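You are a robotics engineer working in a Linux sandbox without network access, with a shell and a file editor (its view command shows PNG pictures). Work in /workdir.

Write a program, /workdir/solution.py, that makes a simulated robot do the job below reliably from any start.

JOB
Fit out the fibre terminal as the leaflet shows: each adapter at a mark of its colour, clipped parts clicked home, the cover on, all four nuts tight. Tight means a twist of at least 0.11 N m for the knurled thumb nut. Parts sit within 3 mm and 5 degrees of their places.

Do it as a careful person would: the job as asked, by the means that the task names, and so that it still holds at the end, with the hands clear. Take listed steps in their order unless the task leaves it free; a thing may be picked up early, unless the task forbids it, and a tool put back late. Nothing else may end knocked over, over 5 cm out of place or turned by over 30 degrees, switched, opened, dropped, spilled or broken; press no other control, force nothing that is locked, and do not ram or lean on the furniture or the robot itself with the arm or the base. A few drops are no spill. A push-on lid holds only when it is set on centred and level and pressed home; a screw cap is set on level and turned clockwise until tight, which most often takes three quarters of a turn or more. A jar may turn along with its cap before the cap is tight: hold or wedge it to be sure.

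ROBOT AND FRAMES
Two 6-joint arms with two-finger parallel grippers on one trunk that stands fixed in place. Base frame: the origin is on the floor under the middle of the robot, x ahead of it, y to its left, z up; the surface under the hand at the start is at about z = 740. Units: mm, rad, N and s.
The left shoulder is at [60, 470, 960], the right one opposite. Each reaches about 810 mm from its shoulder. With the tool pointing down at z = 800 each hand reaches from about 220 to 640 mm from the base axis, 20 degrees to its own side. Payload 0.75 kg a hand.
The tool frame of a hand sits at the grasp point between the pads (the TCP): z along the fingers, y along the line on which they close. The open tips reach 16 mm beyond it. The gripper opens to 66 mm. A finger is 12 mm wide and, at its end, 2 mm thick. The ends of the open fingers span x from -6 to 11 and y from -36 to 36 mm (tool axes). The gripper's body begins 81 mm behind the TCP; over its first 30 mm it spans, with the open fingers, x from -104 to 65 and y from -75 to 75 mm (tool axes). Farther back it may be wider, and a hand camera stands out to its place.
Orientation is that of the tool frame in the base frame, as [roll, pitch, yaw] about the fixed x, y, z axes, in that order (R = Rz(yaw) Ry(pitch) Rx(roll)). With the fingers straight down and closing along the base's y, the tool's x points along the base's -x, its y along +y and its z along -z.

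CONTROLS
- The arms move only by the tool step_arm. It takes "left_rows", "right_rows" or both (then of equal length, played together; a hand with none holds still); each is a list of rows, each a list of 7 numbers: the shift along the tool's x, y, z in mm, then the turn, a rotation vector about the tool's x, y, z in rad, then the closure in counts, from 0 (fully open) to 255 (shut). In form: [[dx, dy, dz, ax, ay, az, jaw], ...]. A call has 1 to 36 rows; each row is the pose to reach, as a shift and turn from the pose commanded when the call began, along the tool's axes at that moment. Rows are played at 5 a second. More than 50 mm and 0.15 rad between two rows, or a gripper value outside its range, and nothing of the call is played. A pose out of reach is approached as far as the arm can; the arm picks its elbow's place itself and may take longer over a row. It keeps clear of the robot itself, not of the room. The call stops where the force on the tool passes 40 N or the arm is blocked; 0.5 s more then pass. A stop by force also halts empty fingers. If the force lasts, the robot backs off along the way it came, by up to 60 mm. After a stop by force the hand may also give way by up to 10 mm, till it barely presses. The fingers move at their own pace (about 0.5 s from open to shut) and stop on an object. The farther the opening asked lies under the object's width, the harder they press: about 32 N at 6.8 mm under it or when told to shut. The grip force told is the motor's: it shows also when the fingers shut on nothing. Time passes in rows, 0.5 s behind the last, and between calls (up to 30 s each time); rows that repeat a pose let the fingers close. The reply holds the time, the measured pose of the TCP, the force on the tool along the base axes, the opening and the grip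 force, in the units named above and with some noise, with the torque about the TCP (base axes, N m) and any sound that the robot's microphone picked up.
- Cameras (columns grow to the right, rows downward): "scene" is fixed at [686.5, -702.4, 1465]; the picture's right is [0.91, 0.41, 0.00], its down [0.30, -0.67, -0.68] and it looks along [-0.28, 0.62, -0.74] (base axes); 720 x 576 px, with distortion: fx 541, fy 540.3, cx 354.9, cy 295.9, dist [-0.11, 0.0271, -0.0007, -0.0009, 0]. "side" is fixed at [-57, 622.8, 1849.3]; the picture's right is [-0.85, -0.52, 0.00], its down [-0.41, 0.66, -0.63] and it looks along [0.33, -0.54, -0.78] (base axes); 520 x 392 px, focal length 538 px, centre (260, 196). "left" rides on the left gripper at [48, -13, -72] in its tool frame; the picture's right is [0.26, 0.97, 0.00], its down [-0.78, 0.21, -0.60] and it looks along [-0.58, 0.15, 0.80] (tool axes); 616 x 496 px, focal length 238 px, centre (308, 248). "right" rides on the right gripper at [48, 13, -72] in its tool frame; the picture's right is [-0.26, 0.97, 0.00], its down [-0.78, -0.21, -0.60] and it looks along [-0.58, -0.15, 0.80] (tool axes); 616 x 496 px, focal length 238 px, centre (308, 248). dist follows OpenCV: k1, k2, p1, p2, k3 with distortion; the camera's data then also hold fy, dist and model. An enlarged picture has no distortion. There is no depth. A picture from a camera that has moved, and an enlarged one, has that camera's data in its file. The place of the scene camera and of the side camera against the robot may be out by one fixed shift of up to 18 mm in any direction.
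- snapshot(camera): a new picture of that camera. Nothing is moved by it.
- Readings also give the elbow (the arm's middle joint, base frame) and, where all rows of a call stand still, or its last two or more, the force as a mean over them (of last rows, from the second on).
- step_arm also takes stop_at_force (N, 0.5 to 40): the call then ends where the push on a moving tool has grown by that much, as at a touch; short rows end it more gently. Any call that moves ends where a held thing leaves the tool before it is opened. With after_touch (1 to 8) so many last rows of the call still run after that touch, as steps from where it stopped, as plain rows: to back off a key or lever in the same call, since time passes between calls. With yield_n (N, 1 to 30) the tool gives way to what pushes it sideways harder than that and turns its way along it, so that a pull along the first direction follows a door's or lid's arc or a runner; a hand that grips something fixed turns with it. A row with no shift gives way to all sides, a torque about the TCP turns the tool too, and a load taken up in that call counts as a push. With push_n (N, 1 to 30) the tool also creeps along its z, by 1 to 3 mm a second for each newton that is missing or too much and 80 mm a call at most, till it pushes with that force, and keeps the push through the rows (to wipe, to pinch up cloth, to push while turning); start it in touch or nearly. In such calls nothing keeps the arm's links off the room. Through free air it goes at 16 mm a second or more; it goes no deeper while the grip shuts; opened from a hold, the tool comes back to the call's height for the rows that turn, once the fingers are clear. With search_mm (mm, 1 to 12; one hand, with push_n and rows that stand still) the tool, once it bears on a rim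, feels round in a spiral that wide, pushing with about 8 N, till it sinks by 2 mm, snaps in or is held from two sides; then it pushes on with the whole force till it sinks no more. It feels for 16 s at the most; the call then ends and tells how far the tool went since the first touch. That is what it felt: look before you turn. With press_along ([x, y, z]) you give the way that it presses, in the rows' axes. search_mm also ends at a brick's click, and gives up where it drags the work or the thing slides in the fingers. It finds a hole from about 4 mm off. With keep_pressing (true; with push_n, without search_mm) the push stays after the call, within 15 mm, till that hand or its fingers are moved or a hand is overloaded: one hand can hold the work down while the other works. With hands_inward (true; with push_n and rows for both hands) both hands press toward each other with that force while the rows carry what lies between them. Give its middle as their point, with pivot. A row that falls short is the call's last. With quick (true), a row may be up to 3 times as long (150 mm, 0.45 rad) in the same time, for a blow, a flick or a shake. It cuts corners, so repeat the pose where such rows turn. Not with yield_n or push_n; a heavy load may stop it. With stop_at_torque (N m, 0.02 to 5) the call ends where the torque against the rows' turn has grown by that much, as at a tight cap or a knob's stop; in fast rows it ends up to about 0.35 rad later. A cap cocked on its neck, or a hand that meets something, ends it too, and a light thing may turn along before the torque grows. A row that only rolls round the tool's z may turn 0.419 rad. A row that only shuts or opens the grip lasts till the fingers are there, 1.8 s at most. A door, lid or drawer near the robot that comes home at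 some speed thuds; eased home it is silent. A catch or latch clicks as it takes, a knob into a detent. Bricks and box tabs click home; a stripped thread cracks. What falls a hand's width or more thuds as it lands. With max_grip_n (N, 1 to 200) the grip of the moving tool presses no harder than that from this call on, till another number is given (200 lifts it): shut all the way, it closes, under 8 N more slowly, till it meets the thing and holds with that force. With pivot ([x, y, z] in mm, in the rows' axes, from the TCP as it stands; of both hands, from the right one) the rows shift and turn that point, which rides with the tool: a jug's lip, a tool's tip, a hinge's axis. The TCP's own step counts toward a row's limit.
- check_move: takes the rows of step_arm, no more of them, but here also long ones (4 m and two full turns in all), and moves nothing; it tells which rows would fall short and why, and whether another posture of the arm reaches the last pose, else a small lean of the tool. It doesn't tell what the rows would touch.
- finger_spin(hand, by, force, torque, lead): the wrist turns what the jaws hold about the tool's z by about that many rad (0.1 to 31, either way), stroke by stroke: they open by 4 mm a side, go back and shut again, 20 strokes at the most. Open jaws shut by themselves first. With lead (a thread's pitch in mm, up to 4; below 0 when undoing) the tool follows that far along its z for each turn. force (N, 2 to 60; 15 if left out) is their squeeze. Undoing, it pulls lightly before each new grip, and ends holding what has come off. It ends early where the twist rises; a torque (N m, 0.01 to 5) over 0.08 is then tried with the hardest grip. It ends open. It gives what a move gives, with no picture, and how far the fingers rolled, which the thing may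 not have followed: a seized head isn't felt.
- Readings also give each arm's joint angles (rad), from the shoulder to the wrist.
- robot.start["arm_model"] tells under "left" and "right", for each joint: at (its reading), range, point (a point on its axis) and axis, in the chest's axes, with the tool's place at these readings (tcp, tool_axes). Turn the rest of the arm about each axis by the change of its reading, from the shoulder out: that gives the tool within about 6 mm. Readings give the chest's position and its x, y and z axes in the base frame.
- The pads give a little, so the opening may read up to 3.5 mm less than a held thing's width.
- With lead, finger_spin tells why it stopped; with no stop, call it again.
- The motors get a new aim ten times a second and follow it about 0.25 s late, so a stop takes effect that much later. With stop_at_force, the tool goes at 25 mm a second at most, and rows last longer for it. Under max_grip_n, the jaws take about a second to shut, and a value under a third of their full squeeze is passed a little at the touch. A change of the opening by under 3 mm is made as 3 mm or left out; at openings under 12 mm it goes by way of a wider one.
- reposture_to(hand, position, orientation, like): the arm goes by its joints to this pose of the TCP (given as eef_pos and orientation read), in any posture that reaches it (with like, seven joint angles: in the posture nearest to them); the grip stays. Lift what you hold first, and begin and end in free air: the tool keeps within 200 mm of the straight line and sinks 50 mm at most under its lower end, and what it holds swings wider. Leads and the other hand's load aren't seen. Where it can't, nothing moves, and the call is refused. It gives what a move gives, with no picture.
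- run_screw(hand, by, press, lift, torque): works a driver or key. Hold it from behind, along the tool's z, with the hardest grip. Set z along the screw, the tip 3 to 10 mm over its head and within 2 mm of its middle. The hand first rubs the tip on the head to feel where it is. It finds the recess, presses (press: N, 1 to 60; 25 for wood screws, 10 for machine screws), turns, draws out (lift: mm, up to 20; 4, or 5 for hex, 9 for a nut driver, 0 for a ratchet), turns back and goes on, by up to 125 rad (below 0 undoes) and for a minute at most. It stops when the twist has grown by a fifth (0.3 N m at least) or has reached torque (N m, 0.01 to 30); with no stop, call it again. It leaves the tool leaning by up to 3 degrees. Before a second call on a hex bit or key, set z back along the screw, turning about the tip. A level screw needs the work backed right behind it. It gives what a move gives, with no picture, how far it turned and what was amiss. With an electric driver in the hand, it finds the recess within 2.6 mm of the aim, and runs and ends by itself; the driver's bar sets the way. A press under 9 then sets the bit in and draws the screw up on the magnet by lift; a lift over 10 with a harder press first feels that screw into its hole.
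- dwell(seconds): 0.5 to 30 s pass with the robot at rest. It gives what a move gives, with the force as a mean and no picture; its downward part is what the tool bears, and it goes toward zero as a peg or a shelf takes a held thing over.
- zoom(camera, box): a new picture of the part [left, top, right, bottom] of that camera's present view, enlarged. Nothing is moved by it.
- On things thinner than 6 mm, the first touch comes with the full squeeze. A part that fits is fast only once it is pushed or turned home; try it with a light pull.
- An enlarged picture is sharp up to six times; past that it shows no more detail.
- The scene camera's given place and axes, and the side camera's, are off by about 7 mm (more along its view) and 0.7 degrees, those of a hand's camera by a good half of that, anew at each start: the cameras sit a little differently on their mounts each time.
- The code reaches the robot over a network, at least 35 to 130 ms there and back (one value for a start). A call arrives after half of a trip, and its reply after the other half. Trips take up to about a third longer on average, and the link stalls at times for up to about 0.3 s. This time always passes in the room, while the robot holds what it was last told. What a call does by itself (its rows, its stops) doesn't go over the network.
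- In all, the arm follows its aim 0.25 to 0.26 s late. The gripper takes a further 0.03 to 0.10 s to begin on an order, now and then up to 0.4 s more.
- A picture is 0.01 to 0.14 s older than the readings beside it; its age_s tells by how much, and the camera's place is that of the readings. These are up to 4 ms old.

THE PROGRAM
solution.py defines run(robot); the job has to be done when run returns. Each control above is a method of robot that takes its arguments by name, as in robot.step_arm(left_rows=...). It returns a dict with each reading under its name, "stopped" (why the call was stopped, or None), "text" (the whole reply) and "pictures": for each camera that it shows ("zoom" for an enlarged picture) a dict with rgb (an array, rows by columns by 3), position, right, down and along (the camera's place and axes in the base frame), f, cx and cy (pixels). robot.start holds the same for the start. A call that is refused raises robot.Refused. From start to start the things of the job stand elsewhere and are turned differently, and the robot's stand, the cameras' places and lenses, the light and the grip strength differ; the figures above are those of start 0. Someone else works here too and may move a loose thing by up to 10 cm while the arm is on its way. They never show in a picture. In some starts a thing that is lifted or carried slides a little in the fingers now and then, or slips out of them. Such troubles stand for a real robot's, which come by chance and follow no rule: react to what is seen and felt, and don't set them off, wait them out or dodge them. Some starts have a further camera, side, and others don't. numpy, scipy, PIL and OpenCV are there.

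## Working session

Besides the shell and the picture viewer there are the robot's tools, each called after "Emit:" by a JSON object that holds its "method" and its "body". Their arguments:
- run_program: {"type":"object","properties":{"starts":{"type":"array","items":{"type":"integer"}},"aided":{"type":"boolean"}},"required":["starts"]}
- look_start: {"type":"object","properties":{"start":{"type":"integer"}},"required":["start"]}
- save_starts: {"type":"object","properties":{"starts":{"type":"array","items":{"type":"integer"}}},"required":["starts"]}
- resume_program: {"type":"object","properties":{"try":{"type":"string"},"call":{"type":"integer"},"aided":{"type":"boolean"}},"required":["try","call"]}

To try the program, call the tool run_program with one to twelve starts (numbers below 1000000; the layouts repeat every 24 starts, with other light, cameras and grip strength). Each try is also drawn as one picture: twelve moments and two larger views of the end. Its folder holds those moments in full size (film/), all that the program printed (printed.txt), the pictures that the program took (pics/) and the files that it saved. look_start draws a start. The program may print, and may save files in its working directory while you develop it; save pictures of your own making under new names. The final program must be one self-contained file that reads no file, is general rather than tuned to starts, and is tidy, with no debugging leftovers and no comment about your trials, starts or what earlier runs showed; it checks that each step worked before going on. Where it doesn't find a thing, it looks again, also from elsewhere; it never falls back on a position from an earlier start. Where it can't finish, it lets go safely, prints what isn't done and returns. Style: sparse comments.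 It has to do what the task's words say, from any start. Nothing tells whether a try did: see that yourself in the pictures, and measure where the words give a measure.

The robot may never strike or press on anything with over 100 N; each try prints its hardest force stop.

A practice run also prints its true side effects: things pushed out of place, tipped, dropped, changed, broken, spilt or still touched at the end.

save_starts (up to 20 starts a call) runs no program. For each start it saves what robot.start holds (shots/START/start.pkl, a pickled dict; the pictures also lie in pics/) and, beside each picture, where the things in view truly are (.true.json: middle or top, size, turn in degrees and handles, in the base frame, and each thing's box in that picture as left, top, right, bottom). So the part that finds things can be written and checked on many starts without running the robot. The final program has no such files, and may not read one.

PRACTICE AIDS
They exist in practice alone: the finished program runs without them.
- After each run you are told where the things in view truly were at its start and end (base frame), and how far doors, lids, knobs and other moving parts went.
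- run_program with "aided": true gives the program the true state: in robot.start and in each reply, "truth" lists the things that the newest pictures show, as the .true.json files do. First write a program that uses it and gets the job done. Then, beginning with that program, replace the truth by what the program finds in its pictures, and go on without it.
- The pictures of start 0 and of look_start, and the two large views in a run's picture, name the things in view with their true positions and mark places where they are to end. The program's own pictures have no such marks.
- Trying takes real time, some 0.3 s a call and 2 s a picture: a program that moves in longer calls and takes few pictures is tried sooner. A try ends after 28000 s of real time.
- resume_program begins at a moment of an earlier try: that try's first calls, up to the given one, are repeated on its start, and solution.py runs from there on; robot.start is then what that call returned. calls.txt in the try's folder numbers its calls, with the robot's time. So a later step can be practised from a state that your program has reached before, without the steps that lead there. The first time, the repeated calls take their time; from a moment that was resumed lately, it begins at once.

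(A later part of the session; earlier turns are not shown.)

```bash
cd /workdir && ls && wc -l src/* dev/*.py && cat runs/015_start3/printed.txt | head -150
```

```text
dev
pics
runs
shots
solution.py
src
start0
    70 src/a_geom.py
   112 src/b_shape.py
    64 src/c_models.py
   186 src/d_fit.py
    64 src/e_chain.py
   168 src/f_arm.py
   150 src/g_eye.py
   118 src/h_bench.py
   263 src/i_plan.py
   171 src/j_hands.py
    51 dev/ba.py
    14 dev/ba_shell.py
    17 dev/ba_shell2.py
    46 dev/cad_shell.py
    26 dev/calib0.py
    26 dev/jid.py
    15 dev/jid2.py
    25 dev/kin0.py
    26 dev/lib.py
    19 dev/maps.py
    13 dev/mont.py
    26 dev/plat.py
    17 dev/t1.py
     5 dev/t10.py
    52 dev/t11.py
    19 dev/t12.py
    17 dev/t13.py
    25 dev/t14.py
    15 dev/t15.py
     8 dev/t2.py
     6 dev/t3.py
    11 dev/t4.py
    14 dev/t5.py
    27 dev/t6.py
    31 dev/t7.py
    56 dev/t8.py
    23 dev/t9.py
     9 dev/truth.py
    33 dev/x2.py
    69 dev/x3.py
    45 dev/x_base.py
  2152 total
SITE 1 spool
carry spool 1 0.00 [296.  44.]
pick spool left miss [-0.25 -0.27  0.56] z 0.41 change [-0.11 -0.53  0.  ]
  opening 37.00 38.80
pick spool right miss [-0.96 -0.37  2.53] z 0.49 change [0.6 0.5 0. ]
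  opening 37.30 38.80
  shell 0.86 [-0.25 -0.01 -0.36 -0.31  0.04  0.04] held 0.84 [ 0.54  0.48 -0.08  0.47 -0.84 -0.02]
  shell 0.88 [-0.13  0.18 -0.15  0.07  0.11  0.02] held 0.89 [ 0.14 -0.07  0.07 -1.24 -1.39 -0.04]
  dry [-1.8  -1.86  1.08]
  dry [-1.1   0.01 -1.44]
  dry [-1.27 -0.8  -2.35]
  tap [-1.57  1.62 12.95] entry 14.30 []
  F 3 [-1.77  1.1  10.68] [-5.3 -3.2 10.6] []
  F 3 [-1.61  1.14  3.7 ] [-2.8 -0.9  3.7] []
  F 3 [-1.49  1.3   1.61] [-4.2 -2.2  9.1] []
  F 3 [-1.48  1.28  1.43] [-4.2 -3.  10.1] []
  F 6 [-1.4   1.28  0.5 ] [-0.3 -0.6 13.8] []
  F 10 [-1.23  1.45  0.01] [-8.  -5.  16.2] []
  F 15 [-1.    1.25 -0.87] [-1.4  0.  20.6] ['heard: snap']
  F 20 [-0.73  1.16 -2.03] [-6.4 -3.7 22.7] []
  F 25 [-0.38  0.89 -6.79] [-1.7  0.1 21.4] []
  end: shell [-0.15 -0.15  0.28 -0.13 -0.05 -0.03] held [-4.51 -0.14  2.06  1.31 13.67 -1.85] rel [-4.51  0.44 -4.82  0.69 13.1  -1.66]
  seat 0.96 [ 0.32  0.08  0.45 -0.04 -1.88  0.2 ]
SITE 2 splitter
carry splitter 1 30.00 [320. -16.]
pick splitter left miss [-1.18  0.77  0.2 ] z 0.33 change [-0.28  0.    0.49]
  opening 54.80 56.00
pick splitter right miss [ 0.39 -0.39  0.71] z -1.61 change [-0.94  0.45  0.  ]
  opening 10.90 12.00
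  shell 0.88 [ 0.3   0.67 -0.14 -0.02 -0.01 -0.02] held 0.81 [ 0.07  0.34  1.05  0.48 -0.24 -0.97]
  shell 0.89 [-0.22  0.15 -0.12  0.02  0.    0.  ] held 0.83 [-1.54  0.45  2.03  1.69  2.78 -0.24]
  dry [-1.57  0.01  0.14]
  dry [-0.03 -1.03 -0.72]
  dry [-1.32  0.    0.61]
  tap [-2.08  1.12  7.14] entry 5.80 []
  F 3 [-2.2   1.41  7.01] [-1.2  0.4 13.1] []
  F 6 [-2.12  1.46  7.04] [-3.1 -0.9 15.1] []
  F 10 [-2.19  1.45  7.09] [-6.6 -3.7 17. ] []
  F 15 [-2.16  1.64  7.02] [-4.  -2.3 21.8] []
  F 20 [-2.16  1.73  7.03] [-4.7 -1.  27. ] []
  F 25 [-2.3   1.56  6.66] [-6.2 -1.9 29.3] []
  end: shell [-0.01 -0.15 -0.08 -0.06 -0.    0.03] held [ 0.59  1.28  0.12  5.48  0.61 -0.83] rel [ 2.95 -0.07  7.1   5.38  0.73 -0.73]
  seat 0.67 [ 2.76 -0.64  9.67 -5.68 -8.88 -1.33]
SITE 7 blue adapter
pick blue adapter right miss [-2.42  1.4  -0.34] z -0.81 change [ 1.26 -1.27  0.  ]
  opening 25.70 27.30
  shell 0.80 [ 0.15  0.34 -0.23  0.17  0.05  0.01] held 0.97 [ 0.43 -0.84 -0.36 -0.9  -1.05  0.06]
  shell 0.82 [ 0.08 -0.    0.19  0.02 -0.05 -0.03] held 0.97 [ 0.05 -0.03 -0.07 -0.22 -0.19 -0.04]
  dry [-0.18  0.61  0.7 ]
  dry [-0.26  0.25  0.29]
  tap [-1.02  0.21  7.79] entry 10.70 []
  F 3 [-1.06  1.02  5.39] [1.  0.2 7.2] []
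  F 3 [-0.97  0.92  3.96] [-0.4 -1.2  8.9] []
  F 3 [-1.01  0.95  3.58] [-1.5 -1.1 10.6] []
  F 6 [-1.17  1.23  2.76] [ 0.2  0.  12.5] []
  F 10 [-0.92  0.61 -1.27] [ 1.1  1.2 10.4] ['heard: snap']
  F 15 [-0.87  0.69 -1.62] [ 2.9  2.4 14.4] []
  F 20 [-0.9   0.71 -1.83] [ 4.5  4.1 21.4] []
  F 25 [-0.78  0.75 -1.76] [-0.3  0.3 24.4] []
  end: shell [-0.2   0.01  0.08  0.03  0.02  0.05] held [-0.09  0.11  0.36  0.28 -0.63 -0.03] rel [ 0.69 -0.33 -1.06  0.19 -0.73  0.11]
  seat 0.87 [-0.49 -0.04 -0.15  1.12  0.35 -0.09]
SITE 8 green adapter
pick green adapter right miss [-1.9   1.02 -1.17] z -1.34 change [2.84 0.31 0.  ]
  opening 25.70 27.30
  shell 0.82 [-0.22  0.29  0.15 -0.    0.04  0.  ] held 0.97 [ 0.04 -0.87 -0.1  -1.37 -1.34 -0.29]
  shell 0.82 [ 0.19 -0.45 -0.15 -0.04 -0.04 -0.02] held 0.92 [ 0.01 -0.02  0.01 -0.1   0.01  0.03]
  dry [-1.41 -0.23 -0.41]
  dry [-2.19  1.61  0.82]
  dry [-0.15  1.45 -0.04]
  tap [-0.41  4.    9.7 ] entry 10.70 []
  F 3 [-0.4   3.99  9.62] [-3.1 -2.5  9.6] []
  F 6 [-0.4   4.15  9.55] [-0.4  0.5 15.5] []
  F 10 [-0.46  4.3   9.53] [ 0.9  1.4 16.6] []
  F 15 [-0.26  4.35  9.2 ] [-0.8  0.1 21.6] []
  F 20 [-0.28  4.4   9.18] [-4.4 -2.6 25.1] []
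  F 25 [-0.32  4.56  8.9 ] [-2.7 -0.3 30.7] []
  end: shell [ 0.14  0.09 -0.06  0.05 -0.05 -0.09] held [ 0.14  0.07  0.13  0.22 -1.86 -0.06] rel [ 0.6  -4.04  9.36  0.   -2.07  0.2 ]
  seat 0.23 [ 2.67 -1.56  4.56 -3.29 -9.67  0.81]
```

```bash
cd /workdir && cat src/a_geom.py src/b_shape.py src/c_models.py
```

```text
"""Fits out the fibre terminal in the leaflet's order, guided by edge models of its parts in the hand cameras."""
import cv2
import numpy as np
from scipy.spatial.transform import Rotation

PI = np.pi
X, Y, Z = np.eye(3)
norm = np.linalg.norm
inv = np.linalg.inv
rad = np.radians


def rot(v):
    return cv2.Rodrigues(np.asarray(v, float))[0]


def rotvec(R):
    return Rotation.from_matrix(R).as_rotvec()


def pose(p=(0, 0, 0), R=None):
    T = np.eye(4)
    T[:3, 3] = p
    if R is not None:
        T[:3, :3] = R
    return T


def flat(x, y, z=0.0, yaw=0.0):
    return pose((x, y, z), rot(Z * yaw))


def turned(axis, angle):
    return pose(R=rot(np.asarray(axis) * angle))


def apply(T, P):
    return np.asarray(P, float) @ T[:3, :3].T + T[:3, 3]


def nudge(T, d):
    """T shifted and turned by the six numbers d, along its own axes."""
    return T @ pose(d[:3], rot(d[3:]))


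def gap(A, B):
    """The six numbers that nudge A into B."""
    D = inv(A) @ B
    return np.r_[D[:3, 3], rotvec(D[:3, :3])]


def shifted(T, d):
    return pose(T[:3, 3] + d, T[:3, :3])


def wrap(a, period=2 * PI):
    return (a + period / 2) % period - period / 2


def heading(v):
    return np.arctan2(v[1], v[0])


def unit(v):
    v = np.asarray(v, float)
    return v / np.maximum(norm(v, axis=-1, keepdims=True), 1e-9)


def angle_between(a, b):
    return float(np.arccos(np.clip(unit(a) @ unit(b), -1, 1)))


# ---------------------------------------------------------------- shapes

WHITE, MAT, BLUE, GREEN, YELLOW, RED, ORANGE, BLACK, SLATE, STEEL, HOLE, GLASS, FINGER, MARK, UNKNOWN = range(15)
ALBEDO = np.array([(205, 200, 185), (125, 125, 125), (55, 90, 165), (55, 130, 65), (215, 180, 45), (165, 50, 45),
                   (215, 110, 50), (42, 42, 44), (68, 68, 70), (140, 140, 140), (35, 33, 30), (125, 135, 138),
                   (25, 25, 25), (60, 110, 115), (150, 150, 145)], np.float32)
VAGUE = np.isin(np.arange(15), (STEEL, GLASS))


class Shape:
    """Boxes (x0, x1, y0, y1, z0, z1, material) and upright cylinders (x, y, radius, z0, z1, material)."""

    def __init__(self, boxes=(), cyls=()):
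        b = np.array(boxes, float).reshape(-1, 7)
        self.lo, self.hi = np.minimum(b[:, 0:6:2], b[:, 1:6:2]), np.maximum(b[:, 0:6:2], b[:, 1:6:2])
        self.cyl = np.array(cyls, float).reshape(-1, 6)
        self.material = np.r_[b[:, 6], self.cyl[:, 5]].astype(int)
        c = self.cyl
        lo = np.vstack([self.lo, np.c_[c[:, :2] - c[:, 2:3], c[:, 3]]]).min(0)
        hi = np.vstack([self.hi, np.c_[c[:, :2] + c[:, 2:3], c[:, 4]]]).max(0)
        self.centre, self.size = (lo + hi) / 2, hi - lo
        self.corners = np.array([[x, y, z] for x in (lo[0], hi[0]) for y in (lo[1], hi[1]) for z in (lo[2], hi[2])])

    def cast(self, eye, rays):
        """Where rays from the eye first hit: ray parameter, surface normal and material."""
        n = len(rays)
        rows = np.arange(n)
        rays = np.where(np.abs(rays) < 1e-7, 1e-7, rays)
        best, normal, material = np.full(n, np.inf), np.zeros((n, 3)), np.full(n, UNKNOWN)
        if len(self.lo):
            near, far = [], []
            for k in range(3):
                a, b = (self.lo[:, k] - eye[k]) / rays[:, k:k + 1], (self.hi[:, k] - eye[k]) / rays[:, k:k + 1]
                near.append(np.minimum(a, b))
                far.append(np.maximum(a, b))
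            t = np.maximum(np.maximum(near[0], near[1]), near[2])
            t[(t > np.minimum(np.minimum(far[0], far[1]), far[2])) | (t < 0)] = np.inf
            i = t.argmin(1)
            best, material = t[rows, i], self.material[i]
            axis = np.argmax([m[rows, i] for m in near], 0)
            normal[rows, axis] = -np.sign(rays[rows, axis])
        if len(self.cyl):
            c = self.cyl
            o = eye[:2] - c[:, :2]
            a = (rays[:, :2] ** 2).sum(1)[:, None]
            b = rays[:, :2] @ o.T
            disc = b * b - a * ((o * o).sum(1) - c[:, 2] ** 2)
            root = np.sqrt(np.maximum(disc, 0))
            z0, z1 = (c[:, 3] - eye[2]) / rays[:, 2:], (c[:, 4] - eye[2]) / rays[:, 2:]
            side, cap = (-b - root) / a, np.minimum(z0, z1)
            t = np.maximum(side, cap)
            t[(disc < 0) | (t > np.minimum((-b + root) / a, np.maximum(z0, z1))) | (t < 0)] = np.inf
            i = t.argmin(1)
            hit = t[rows, i] < best
            i, r = i[hit], rows[hit]
            best[hit], material[hit] = t[r, i], self.material[len(self.lo) + i]
            radial = np.c_[(o[i] + rays[hit, :2] * best[hit, None]) / c[i, 2:3], np.zeros(len(i))]
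            normal[hit] = np.where((cap[r, i] > side[r, i])[:, None], -np.sign(rays[hit, 2:]) * Z, radial)
        return best, normal, np.where(np.isfinite(best), material, UNKNOWN)

    def outline(self, eye, spacing):
        """Points on the edges that face the eye, their tangents, and the solid that each lies on."""
        points, tangents, owner = [], [], []

        def along(length):
            count = int(round(length / spacing))
            return (np.arange(count) + 0.5) / max(count, 1)

        for i, (lo, hi) in enumerate(zip(self.lo, self.hi)):
            for k in range(3):
                s = along(hi[k] - lo[k]) if hi[k] - lo[k] > 0.9 else ()
                a, b = (k + 1) % 3, (k + 2) % 3
                for pa, seen_a in ((lo[a], eye[a] < lo[a]), (hi[a], eye[a] > hi[a])):
                    for pb, seen_b in ((lo[b], eye[b] < lo[b]), (hi[b], eye[b] > hi[b])):
                        decal = (hi[a] - lo[a] < 0.1 and not seen_a) or (hi[b] - lo[b] < 0.1 and not seen_b)
                        if len(s) and (seen_a or seen_b) and not decal:
                            p = np.empty((len(s), 3))
                            p[:, k], p[:, a], p[:, b] = lo[k] + s * (hi[k] - lo[k]), pa, pb
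                            points.append(p)
                            tangents.append(np.tile(np.eye(3)[k], (len(s), 1)))
                            owner += [i] * len(s)
        for i, (x, y, r, z0, z1, _) in enumerate(self.cyl, len(self.lo)):
            a = along(2 * PI * r) * 2 * PI
            for z in (z0, z1) if z1 - z0 > 0.1 else (z1 if eye[2] > z1 else z0,):
                points.append(np.c_[x + r * np.cos(a), y + r * np.sin(a), np.full(len(a), z)])
                tangents.append(np.c_[-np.sin(a), np.cos(a), np.zeros(len(a))])
                owner += [i] * len(a)
            away = np.hypot(eye[0] - x, eye[1] - y)
            s = along(z1 - z0)
            for side in (-1, 1) if away > 1.5 * r and z1 - z0 > 0.9 else ():
                a = np.arctan2(eye[1] - y, eye[0] - x) + side * np.arccos(r / away)
                points.append(np.c_[np.full(len(s), x + r * np.cos(a)), np.full(len(s), y + r * np.sin(a)),
                                    z0 + s * (z1 - z0)])
                tangents.append(np.tile(Z, (len(s), 1)))
                owner += [i] * len(s)
        return np.vstack(points), np.vstack(tangents), np.array(owner, int)


def cast_all(things, eye, rays):
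    best, normal, material = np.full(len(rays), np.inf), np.zeros((len(rays), 3)), np.full(len(rays), UNKNOWN)
    dirs = unit(rays)
    for shape, T in things:
        to = apply(T, shape.centre) - eye
        near = np.flatnonzero(to @ to - (dirs @ to) ** 2 < shape.size @ shape.size / 4 + 1)
        if len(near):
            t, n, m = shape.cast(apply(inv(T), eye), rays[near] @ T[:3, :3])
            hit = t < best[near]
            i = near[hit]
            best[i], normal[i], material[i] = t[hit], n[hit] @ T[:3, :3].T, m[hit]
    return best, normal, material


# ---------------------------------------------------------------- the terminal's parts, origins in the middle of their feet

SLOTS = [29 * (k - 2.5) for k in range(6)]
NOTCHES, POSTS, PINS = (-72, -42), (-70, -26), (1, 87)
CLAMP_STUDS, COVER_STUDS = (-83, -31), (-111, 111)
MARK_Y = -53.5


def both(rows, axis=0):
    """Boxes together with their mirror images."""
    return rows + [r[:2 * axis] + (-r[2 * axis], -r[2 * axis + 1]) + r[2 * axis + 2:] for r in rows]


def painted(rows, material):
    return [r + (material,) for r in rows]


def shell_shape():
    boxes = both([(97, 100, -68, 68, 0, 22), (100, 111, -7.5, 7.5, 0, 20)])
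    boxes += [(-100, 100, -68, 68, 0, 4), (-100, 100, 65, 68, 0, 7.1), (-100, 100, -68, -59, 0, 11.3),
              (-100, -79.85, 65, 68, 0, 22), (-64.15, -49.85, 65, 68, 0, 22), (-34.15, 100, 65, 68, 0, 22),
              (-91, -23, 31, 45, 0, 12), (14.8, 77.2, -38.2, -36.15, 0, 9.8), (14.8, 77.2, -21.85, -19.8, 0, 9.8),
              (14.8, 16.85, -38.2, -19.8, 0, 9.8), (75.15, 77.2, -38.2, -19.8, 0, 9.8)]
    for a, b in zip([None] + SLOTS, SLOTS + [None]):
        for half, y0, y1, top in ((6.85, -68, -65.85, 22), (6.85, -61.15, -59, 22), (10.75, -65.85, -61.15, 19)):
            boxes.append((-100 if a is None else a + half, 100 if b is None else b - half, y0, y1, 0, top))
    marks = [(x - 6, x + 6, MARK_Y - 4, MARK_Y + 4, 4, 4.05, MARK) for x in SLOTS]
    white = ([(x, 0, 7.5, 0, 35) for x in COVER_STUDS] + [(x, -10, 5, 0, 15.5) for x in POSTS]
             + [(x, -10, 3.35, 18.25, 18.3) for x in POSTS] + [(x, 20, 6, 0, 15.65) for x in PINS]
             + [(x, 20, 2.45, 15.65, 25.65) for x in PINS])
    steel = [(x, 0, 2.5, 35, 47.3) for x in COVER_STUDS] + [(x, 38, 2.5, 12, 25.9) for x in CLAMP_STUDS]
    return Shape(painted(boxes, WHITE) + marks, painted(white, WHITE) + painted(steel, STEEL))


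def adapter_shape(colour):
    ports = both(both([(0.75, 5.45, 12.5, 13.65, 2.45, 7.6, WHITE)]), 1)
    return Shape([(-6.45, 6.45, -13.45, 13.45, 0, 10, colour), (-10.45, 10.45, -1.5, 1.5, 0, 10, colour)] + ports)


def deck_shape():
    frame = both([(2.85, 35.15, 12.15, 14.15, 0, 8.4), (5.7, 32.3, 11.3, 12.2, 0, 3.9)], 1)
    frame += [(x, x + 2, -14.15, 14.15, 0, 8.4) for x in (2.85, 33.15)]
    boxes = [(-49.9, 49.9, -26.9, 26.9, 0, 3.6)] + both([(-49.9, 49.9, 24, 26.9, 0, 10.45)], 1) + both(frame)
    return Shape(painted(boxes, SLATE), [(x, 0, 2.85, 3.6, 3.65, STEEL) for x in (-43, 43)])


def cover_shape():
    handle = [(-32, 32, -8, 8, 18, 31.6), (-30.5, 30.5, -6.5, 6.5, 33.3, 33.35)]
    return Shape(painted(handle + both([(99.1, 120, -9, 9, 12.7, 18)]), WHITE),
                 [(x, 0, 3.1, 18, 18.05, HOLE) for x in COVER_STUDS])


HERE = np.eye(4)
SHELL, DECK, COVER = shell_shape(), deck_shape(), cover_shape()
SPOOL = Shape(cyls=[(0, 0, 19.4, 14.4, 16.8, YELLOW), (0, 0, 15.65, 0, 14.4, YELLOW), (0, 0, 5.2, 16.8, 16.85, HOLE)])
NUT = Shape(cyls=[(0, 0, 9.25, 3.8, 13.7, BLACK), (0, 0, 6.2, 0, 3.8, BLACK), (0, 0, 2.8, 13.7, 13.75, HOLE)])
CLAMP = Shape([(-33.8, 33.8, -6.85, 6.85, 0, 7.6, RED)], [(x, 0, 3.05, 7.6, 7.65, HOLE) for x in (-26, 26)])
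GROMMET = Shape(painted(both([(-10.45, 10.45, 2.5, 5.45, 0, 15)], 1) + [(-7.3, 7.3, -2.5, 2.5, 3, 15)], BLACK))
HOLDER = Shape(painted([(-13, 13, -11, 11, 0, 10.6)]
                       + [(-13, 13, y - 0.8, y + 0.8, 10.6, 14.7) for y in np.arange(-3, 4) * 3.4], ORANGE))
SPLITTER = Shape([(-27.9, 27.9, -5.9, 5.9, 0, 14.2, STEEL)]
                 + both([(24, 28, -6, 6, 0.7, 13.5, SLATE)]))
```

```bash
cd /workdir && cat src/d_fit.py src/e_chain.py
```

```text
# ---------------------------------------------------------------- edge fitting

class View:
    """A picture with its lens; points are given in the camera's frame."""

    def __init__(self, picture):
        self.rgb = np.ascontiguousarray(picture["rgb"][..., :3])
        self.f = float(picture["f"])
        self.c = np.array([picture["cx"], picture["cy"]], float) - 0.5
        self.size = np.array(self.rgb.shape[1::-1])
        self.log = cv2.GaussianBlur(np.log(self.rgb.astype(np.float32) + 12), (0, 0), 0.8)
        self.blind = np.zeros(self.rgb.shape[:2], bool)

    def project(self, P):
        return P[..., :2] / np.maximum(P[..., 2:], 1.0) * self.f + self.c

    def rays(self, uv):
        uv = np.asarray(uv, float)
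        return np.concatenate([(uv - self.c) / self.f, np.ones(uv.shape[:-1] + (1,))], -1)

    def shows(self, uv, margin=2):
        inside = ((uv >= margin) & (uv < self.size - 1 - margin)).all(-1)
        i = np.clip(np.round(uv), 0, self.size - 1).astype(int)
        return inside & ~self.blind[i[..., 1], i[..., 0]]

    def sample(self, uv):
        return cv2.remap(self.log, uv.astype(np.float32), None, cv2.INTER_LINEAR, borderMode=cv2.BORDER_REPLICATE)


class Edges:
    """The edges of some things (shape, pose) that a view should show when their common frame stands at T.

    Other things hide them or lie behind them; floor is the table's pose in that frame."""

    def __init__(self, view, things, T, others=(), floor=None, up=Z, pixels=5.0):
        self.view = view
        eye, R = inv(T)[:3, 3], T[:3, :3]
        P, D, owner = [], [], []
        for k, (shape, at) in enumerate(things):
            depth = max(apply(T @ at, shape.centre)[2], 90)
            p, d, o = shape.outline(apply(inv(at), eye), max(pixels * depth / view.f, 0.35))
            P.append(apply(at, p))
            D.append(d @ at[:3, :3].T)
            owner.append(o + 1000 * k)
        P, D, owner = np.vstack(P), np.vstack(D), np.concatenate(owner)
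        C = apply(T, P)
        uv = view.project(C)
        along = (view.project(apply(T, P + 0.1 * D)) - uv) * C[:, 2:] / view.f / 0.1
        keep = (C[:, 2] > 20) & view.shows(uv) & (norm(along, axis=1) > 0.3)
        every = list(things) + list(others)
        keep[keep] = (1 - cast_all(every, eye, P[keep] - eye)[0]) * C[keep, 2] < 0.4
        P, D, C, uv, owner, along = P[keep], D[keep], C[keep], uv[keep], owner[keep], unit(along[keep])
        normal = np.c_[-along[:, 1], along[:, 0]]
        step = np.maximum(0.3 * view.f / C[:, 2:], 0.9)
        sides = []
        for sign in (-1, 1):
            rays = view.rays(uv + sign * step * normal) @ R
            t, n, m = cast_all(every, eye, rays)
            if floor is not None:
                on = ~np.isfinite(t)
                t[on] = (floor[:3, 3] - eye) @ floor[:3, 2] / (rays[on] @ floor[:3, 2])
                n[on], m[on] = floor[:3, 2], MAT
            sides.append((np.minimum(t, 1e4), n, m, np.log(ALBEDO[m] * (0.72 + 0.28 * (n @ up))[:, None] + 12)))
        (t0, n0, m0, c0), (t1, n1, m1, c1) = sides
        folded, stepped = (n0 * n1).sum(1) < 0.6, np.abs(t0 - t1) > 2.5 + 3 * step[:, 0] * C[:, 2] / view.f
        keep = ((m0 != m1) | folded | stepped) & (m0 != FINGER) & (m1 != FINGER)
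        change = c1 - c0
        self.sure = ((m0 != m1) & ~VAGUE[m0] & ~VAGUE[m1] & (norm(change, axis=1) > 0.45))[keep]
        self.P, self.D, self.owner, self.change = P[keep], D[keep], owner[keep], change[keep]
        self.either = ((m0 == MARK) | (m1 == MARK))[keep]
        self.weight = np.where(self.sure, 1.0, 0.5)

    def geometry(self, T):
        """Pixels, normals in the picture, and how the pixels move along these with a nudge of T."""
        v, R = self.view, T[:3, :3]
        C = apply(T, self.P)
        uv = v.project(C)
        along = unit(v.project(C + 0.1 * self.D @ R.T) - uv)
        n = np.c_[-along[:, 1], along[:, 0]]
        g = (np.c_[n, -(n * C[:, :2]).sum(1) / C[:, 2]] * v.f / C[:, 2:]) @ R
        return uv, n, np.c_[g, np.cross(self.P, g)], v.f / C[:, 2]

    def strength(self, step):
        """How well steps of colour (points, offsets, 3) agree with the expected ones, 0 to 1."""
        want = np.where(norm(self.change, axis=1, keepdims=True) > 0.05, unit(self.change), 0)
        signed, size = (step * want[:, None]).sum(-1), norm(step, axis=-1)
        g = np.where(self.sure[:, None], np.maximum(signed, 0), 0.7 * size + 0.3 * signed)
        return g / (g + np.where(self.sure, 0.10, 0.06)[:, None])

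    def search(self, T, reach):
        """Candidates for each edge point, as offsets along its normal within reach (mm), with their strengths."""
        uv, n, J, scale = self.geometry(T)
        half = int(np.clip(np.ceil(reach * np.median(scale)), 3, 40))
        offsets = np.arange(-half - 2, half + 3)
        line = uv[:, None] + offsets[None, :, None] * n[:, None]
        across = np.c_[n[:, 1], -n[:, 0]][:, None] * 1.3
        colour = (self.view.sample(line) + self.view.sample(line + across) + self.view.sample(line - across)) / 3
        s = self.strength(colour[:, 2:] - colour[:, :-2])
        mid, before, after = s[:, 1:-1], s[:, :-2], s[:, 2:]
        peak = np.where((mid >= before) & (mid > after) & (mid > 0.2) & self.view.shows(line[:, 2:-2], 1), mid, 0)
        fine = offsets[2:-2] + np.clip(0.5 * (before - after) / np.minimum(before - 2 * mid + after, -1e-6), -0.5, 0.5)
        top = np.argsort(-peak, 1)[:, :4]
        return np.take_along_axis(fine, top, 1), np.take_along_axis(peak, top, 1), J, scale


class Fit:
    def __init__(self, T, support=0.0, count=0, info=None):
        self.T, self.support, self.count = T, support, count
        self.info = np.zeros((6, 6)) if info is None else info


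def spread(shift, turn):
    """The information matrix of a pose that is known to so many mm and degrees."""
    return np.diag(1 / np.r_[np.broadcast_to(shift, 3), rad(np.broadcast_to(turn, 3))] ** 2)


def refine(edges, T, prior, info, reaches=(2.0, 0.8)):
    """Pulls the edges onto the pictures' own, against a prior pose with that information."""
    edges = [e for e in edges if len(e.P) > 3]
    if not edges:
        return Fit(T)
    weight = np.concatenate([e.weight for e in edges])
    share = 1 / (1 + len(weight) / 60)
    for reach in reaches:
        offset, power, J, scale = (np.concatenate(part) for part in zip(*(e.search(T, reach) for e in edges)))
        noise = np.hypot(0.35, 0.1 * scale)
        d, off_prior, rows = np.zeros(6), gap(prior, T), np.arange(len(J))
        for width in np.geomspace(0.6 * reach, 0.2 * reach, 7):
            miss = offset - (J @ d)[:, None]
            belief = power ** 2 * np.exp(-0.5 * (miss / np.maximum(width * scale, 1.5 * noise)[:, None]) ** 2)
            best = belief.argmax(1)
            w = weight * belief[rows, best] / (belief[rows, best] + 0.15) / noise ** 2 * share
            H = J.T @ (J * w[:, None])
            d = d + np.linalg.solve(H + info, J.T @ (w * miss[rows, best]) - info @ (off_prior + d))
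        T = nudge(T, d)
    met = (power * np.exp(-0.5 * ((offset - (J @ d)[:, None]) / (2 * noise[:, None])) ** 2)).max(1)
    fit = Fit(T, float(np.minimum(met / 0.5, 1) @ weight / weight.sum()), len(weight), H)
    fit.met, fit.miss, fit.edges = met, miss[rows, best], edges
    return fit


def scan(edges, poses, blur):
    """How well the edges agree with their picture, blurred by so many pixels, at each of many poses."""
    view = edges.view
    pick = np.linspace(0, len(edges.P) - 1, min(len(edges.P), 260)).astype(int)
    P, D = edges.P[pick], edges.D[pick]
    sure, weight, change = edges.sure[pick], edges.weight[pick], edges.change[pick]
    want = np.where(norm(change, axis=1, keepdims=True) > 0.05, unit(change), 0).astype(np.float32)
    soft = cv2.GaussianBlur(view.log, (0, 0), blur)
    gx, gy = (cv2.Sobel(soft, cv2.CV_32F, *k, scale=blur / 4) for k in ((1, 0), (0, 1)))
    gx[view.blind], gy[view.blind] = 0, 0
    scores = []
    for k in range(0, len(poses), 1500):
        Ts = np.asarray(poses[k:k + 1500], np.float32)
        Rt = Ts[:, :3, :3].transpose(0, 2, 1)
        C = P.astype(np.float32) @ Rt + Ts[:, None, :3, 3]
        uv = view.project(C).astype(np.float32)
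        t = D.astype(np.float32) @ Rt
        t = t[..., :2] - C[..., :2] / C[..., 2:] * t[..., 2:]
        t /= norm(t, axis=-1, keepdims=True) + 1e-6
        step = (cv2.remap(gy, uv, None, cv2.INTER_LINEAR) * t[..., :1]
                - cv2.remap(gx, uv, None, cv2.INTER_LINEAR) * t[..., 1:])
        signed = np.einsum("pnk,nk->pn", step, want)
        g = np.where(sure, np.maximum(signed, 0), 0.7 * np.sqrt(np.einsum("pnk,pnk->pn", step, step)) + 0.3 * signed)
        scores.append((g / (g + np.where(sure, 0.15, 0.08))) @ weight / weight.sum())
    return np.concatenate(scores)


def hunt(edges_at, T, middle, stages, count=1200):
    """Random search round T in stages of spreads (mm, degrees, share of the distance) and blur (mm)."""
    rng = np.random.default_rng(0)
    for shift, turn, depth, blur in stages:
        edges = edges_at(T)
        if len(edges.P) < 8:
            break
        sight = middle - inv(T)[:3, 3]
        for share in (1.0, 0.5):
            R = Rotation.from_rotvec(rng.normal(size=(count, 3)) * rad(turn) * share).as_matrix()
            moves = np.tile(HERE, (count + 1, 1, 1))
            moves[1:, :3, :3] = R
            moves[1:, :3, 3] = middle - R @ middle + share * (rng.normal(size=(count, 3)) * shift
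                                                             + rng.normal(size=(count, 1)) * depth * sight)
            T = (T @ moves)[scan(edges, T @ moves, max(blur * edges.view.f / norm(sight), 0.8)).argmax()]
    return T


# ---------------------------------------------------------------- kinematics

JOINTS = [0, 1, 3, 4, 5, 6]
TOOL_AT_ZERO = np.array([[0., 0, 1], [0, 1, 0], [-1, 0, 0]])
DOWN = np.diag([-1., 1, -1])


def about(axis, angle):
    """Rotation matrices about x, y or z (0, 1, 2) for an array of angles."""
    angle = np.asarray(angle, float)
    i, j = (axis + 1) % 3, (axis + 2) % 3
    R = np.zeros(angle.shape + (3, 3))
    R[..., axis, axis] = 1
    R[..., i, i] = R[..., j, j] = np.cos(angle)
    R[..., j, i] = np.sin(angle)
    R[..., i, j] = -R[..., j, i]
    return R


class Chain:
    """Waist, shoulder, elbow and a spherical wrist, measured from the robot's arm model."""

    def __init__(self, model, height):
        P, at = np.array(model["point"])[JOINTS], np.array(model["at"])[JOINTS]
        axes, tcp = np.array(model["axis"])[JOINTS], np.array(model["tcp"])
        self.sign = np.sign([axes[0, 2], 1, 1, axes[3] @ (P[4] - P[2]), 1, axes[5] @ (tcp - P[4])])
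        at = at * self.sign
        self.shoulder = P[1] + Z * height
        upper = P[2] - P[1]
        self.upper, self.fore, self.hand = norm(upper), norm(P[4] - P[2]), norm(tcp - P[4])
        self.crook = np.arctan2(upper @ rot(Z * at[0])[:, 0], upper[2]) - at[1]

    def frames(self, q):
        """The tool's pose, and a point on each joint's axis with that axis."""
        waist = about(2, q[0])
        fore = waist @ about(1, q[1] + q[2] - PI / 2)
        rolled = fore @ about(0, q[3])
        hand = rolled @ about(1, q[4]) @ about(0, q[5])
        elbow = self.shoulder + waist @ about(1, q[1] + self.crook)[:, 2] * self.upper
        wrist = elbow + fore[:, 0] * self.fore
        points = np.array([self.shoulder, self.shoulder, elbow, wrist, wrist, wrist])
        axes = np.array([Z, waist[:, 1], waist[:, 1], fore[:, 0], rolled[:, 1], hand[:, 0]])
        return pose(wrist + hand[:, 0] * self.hand, hand @ TOOL_AT_ZERO), points, axes

    def fk(self, q):
        return self.frames(q)[0]

    def jacobian(self, q, at=None):
        T, points, axes = self.frames(q)
        return np.vstack([np.cross(axes, (T[:3, 3] if at is None else at) - points).T, axes.T])

    def ik(self, T):
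        """Joint angles for one pose or a stack of them, elbow up; beyond reach the elbow is straight."""
        R = T[..., :3, :3]
        d = T[..., :3, 3] - R[..., 2] * self.hand - self.shoulder
        waist, out, up = np.arctan2(d[..., 1], d[..., 0]), np.hypot(d[..., 0], d[..., 1]), d[..., 2]
        a, b = self.upper, self.fore
        bend = np.arccos(np.clip((out ** 2 + up ** 2 - a * a - b * b) / (2 * a * b), -1, 1))
        lean = np.arctan2(out, up) - np.arctan2(b * np.sin(bend), a + b * np.cos(bend))
        M = np.swapaxes(about(2, waist) @ about(1, lean + bend - PI / 2), -1, -2) @ R @ TOOL_AT_ZERO.T
        return np.stack([waist, lean - self.crook, bend + self.crook, np.arctan2(M[..., 1, 0], -M[..., 2, 0]),
                         np.arccos(np.clip(M[..., 0, 0], -1, 1)), np.arctan2(M[..., 0, 1], M[..., 0, 2])], -1)
```

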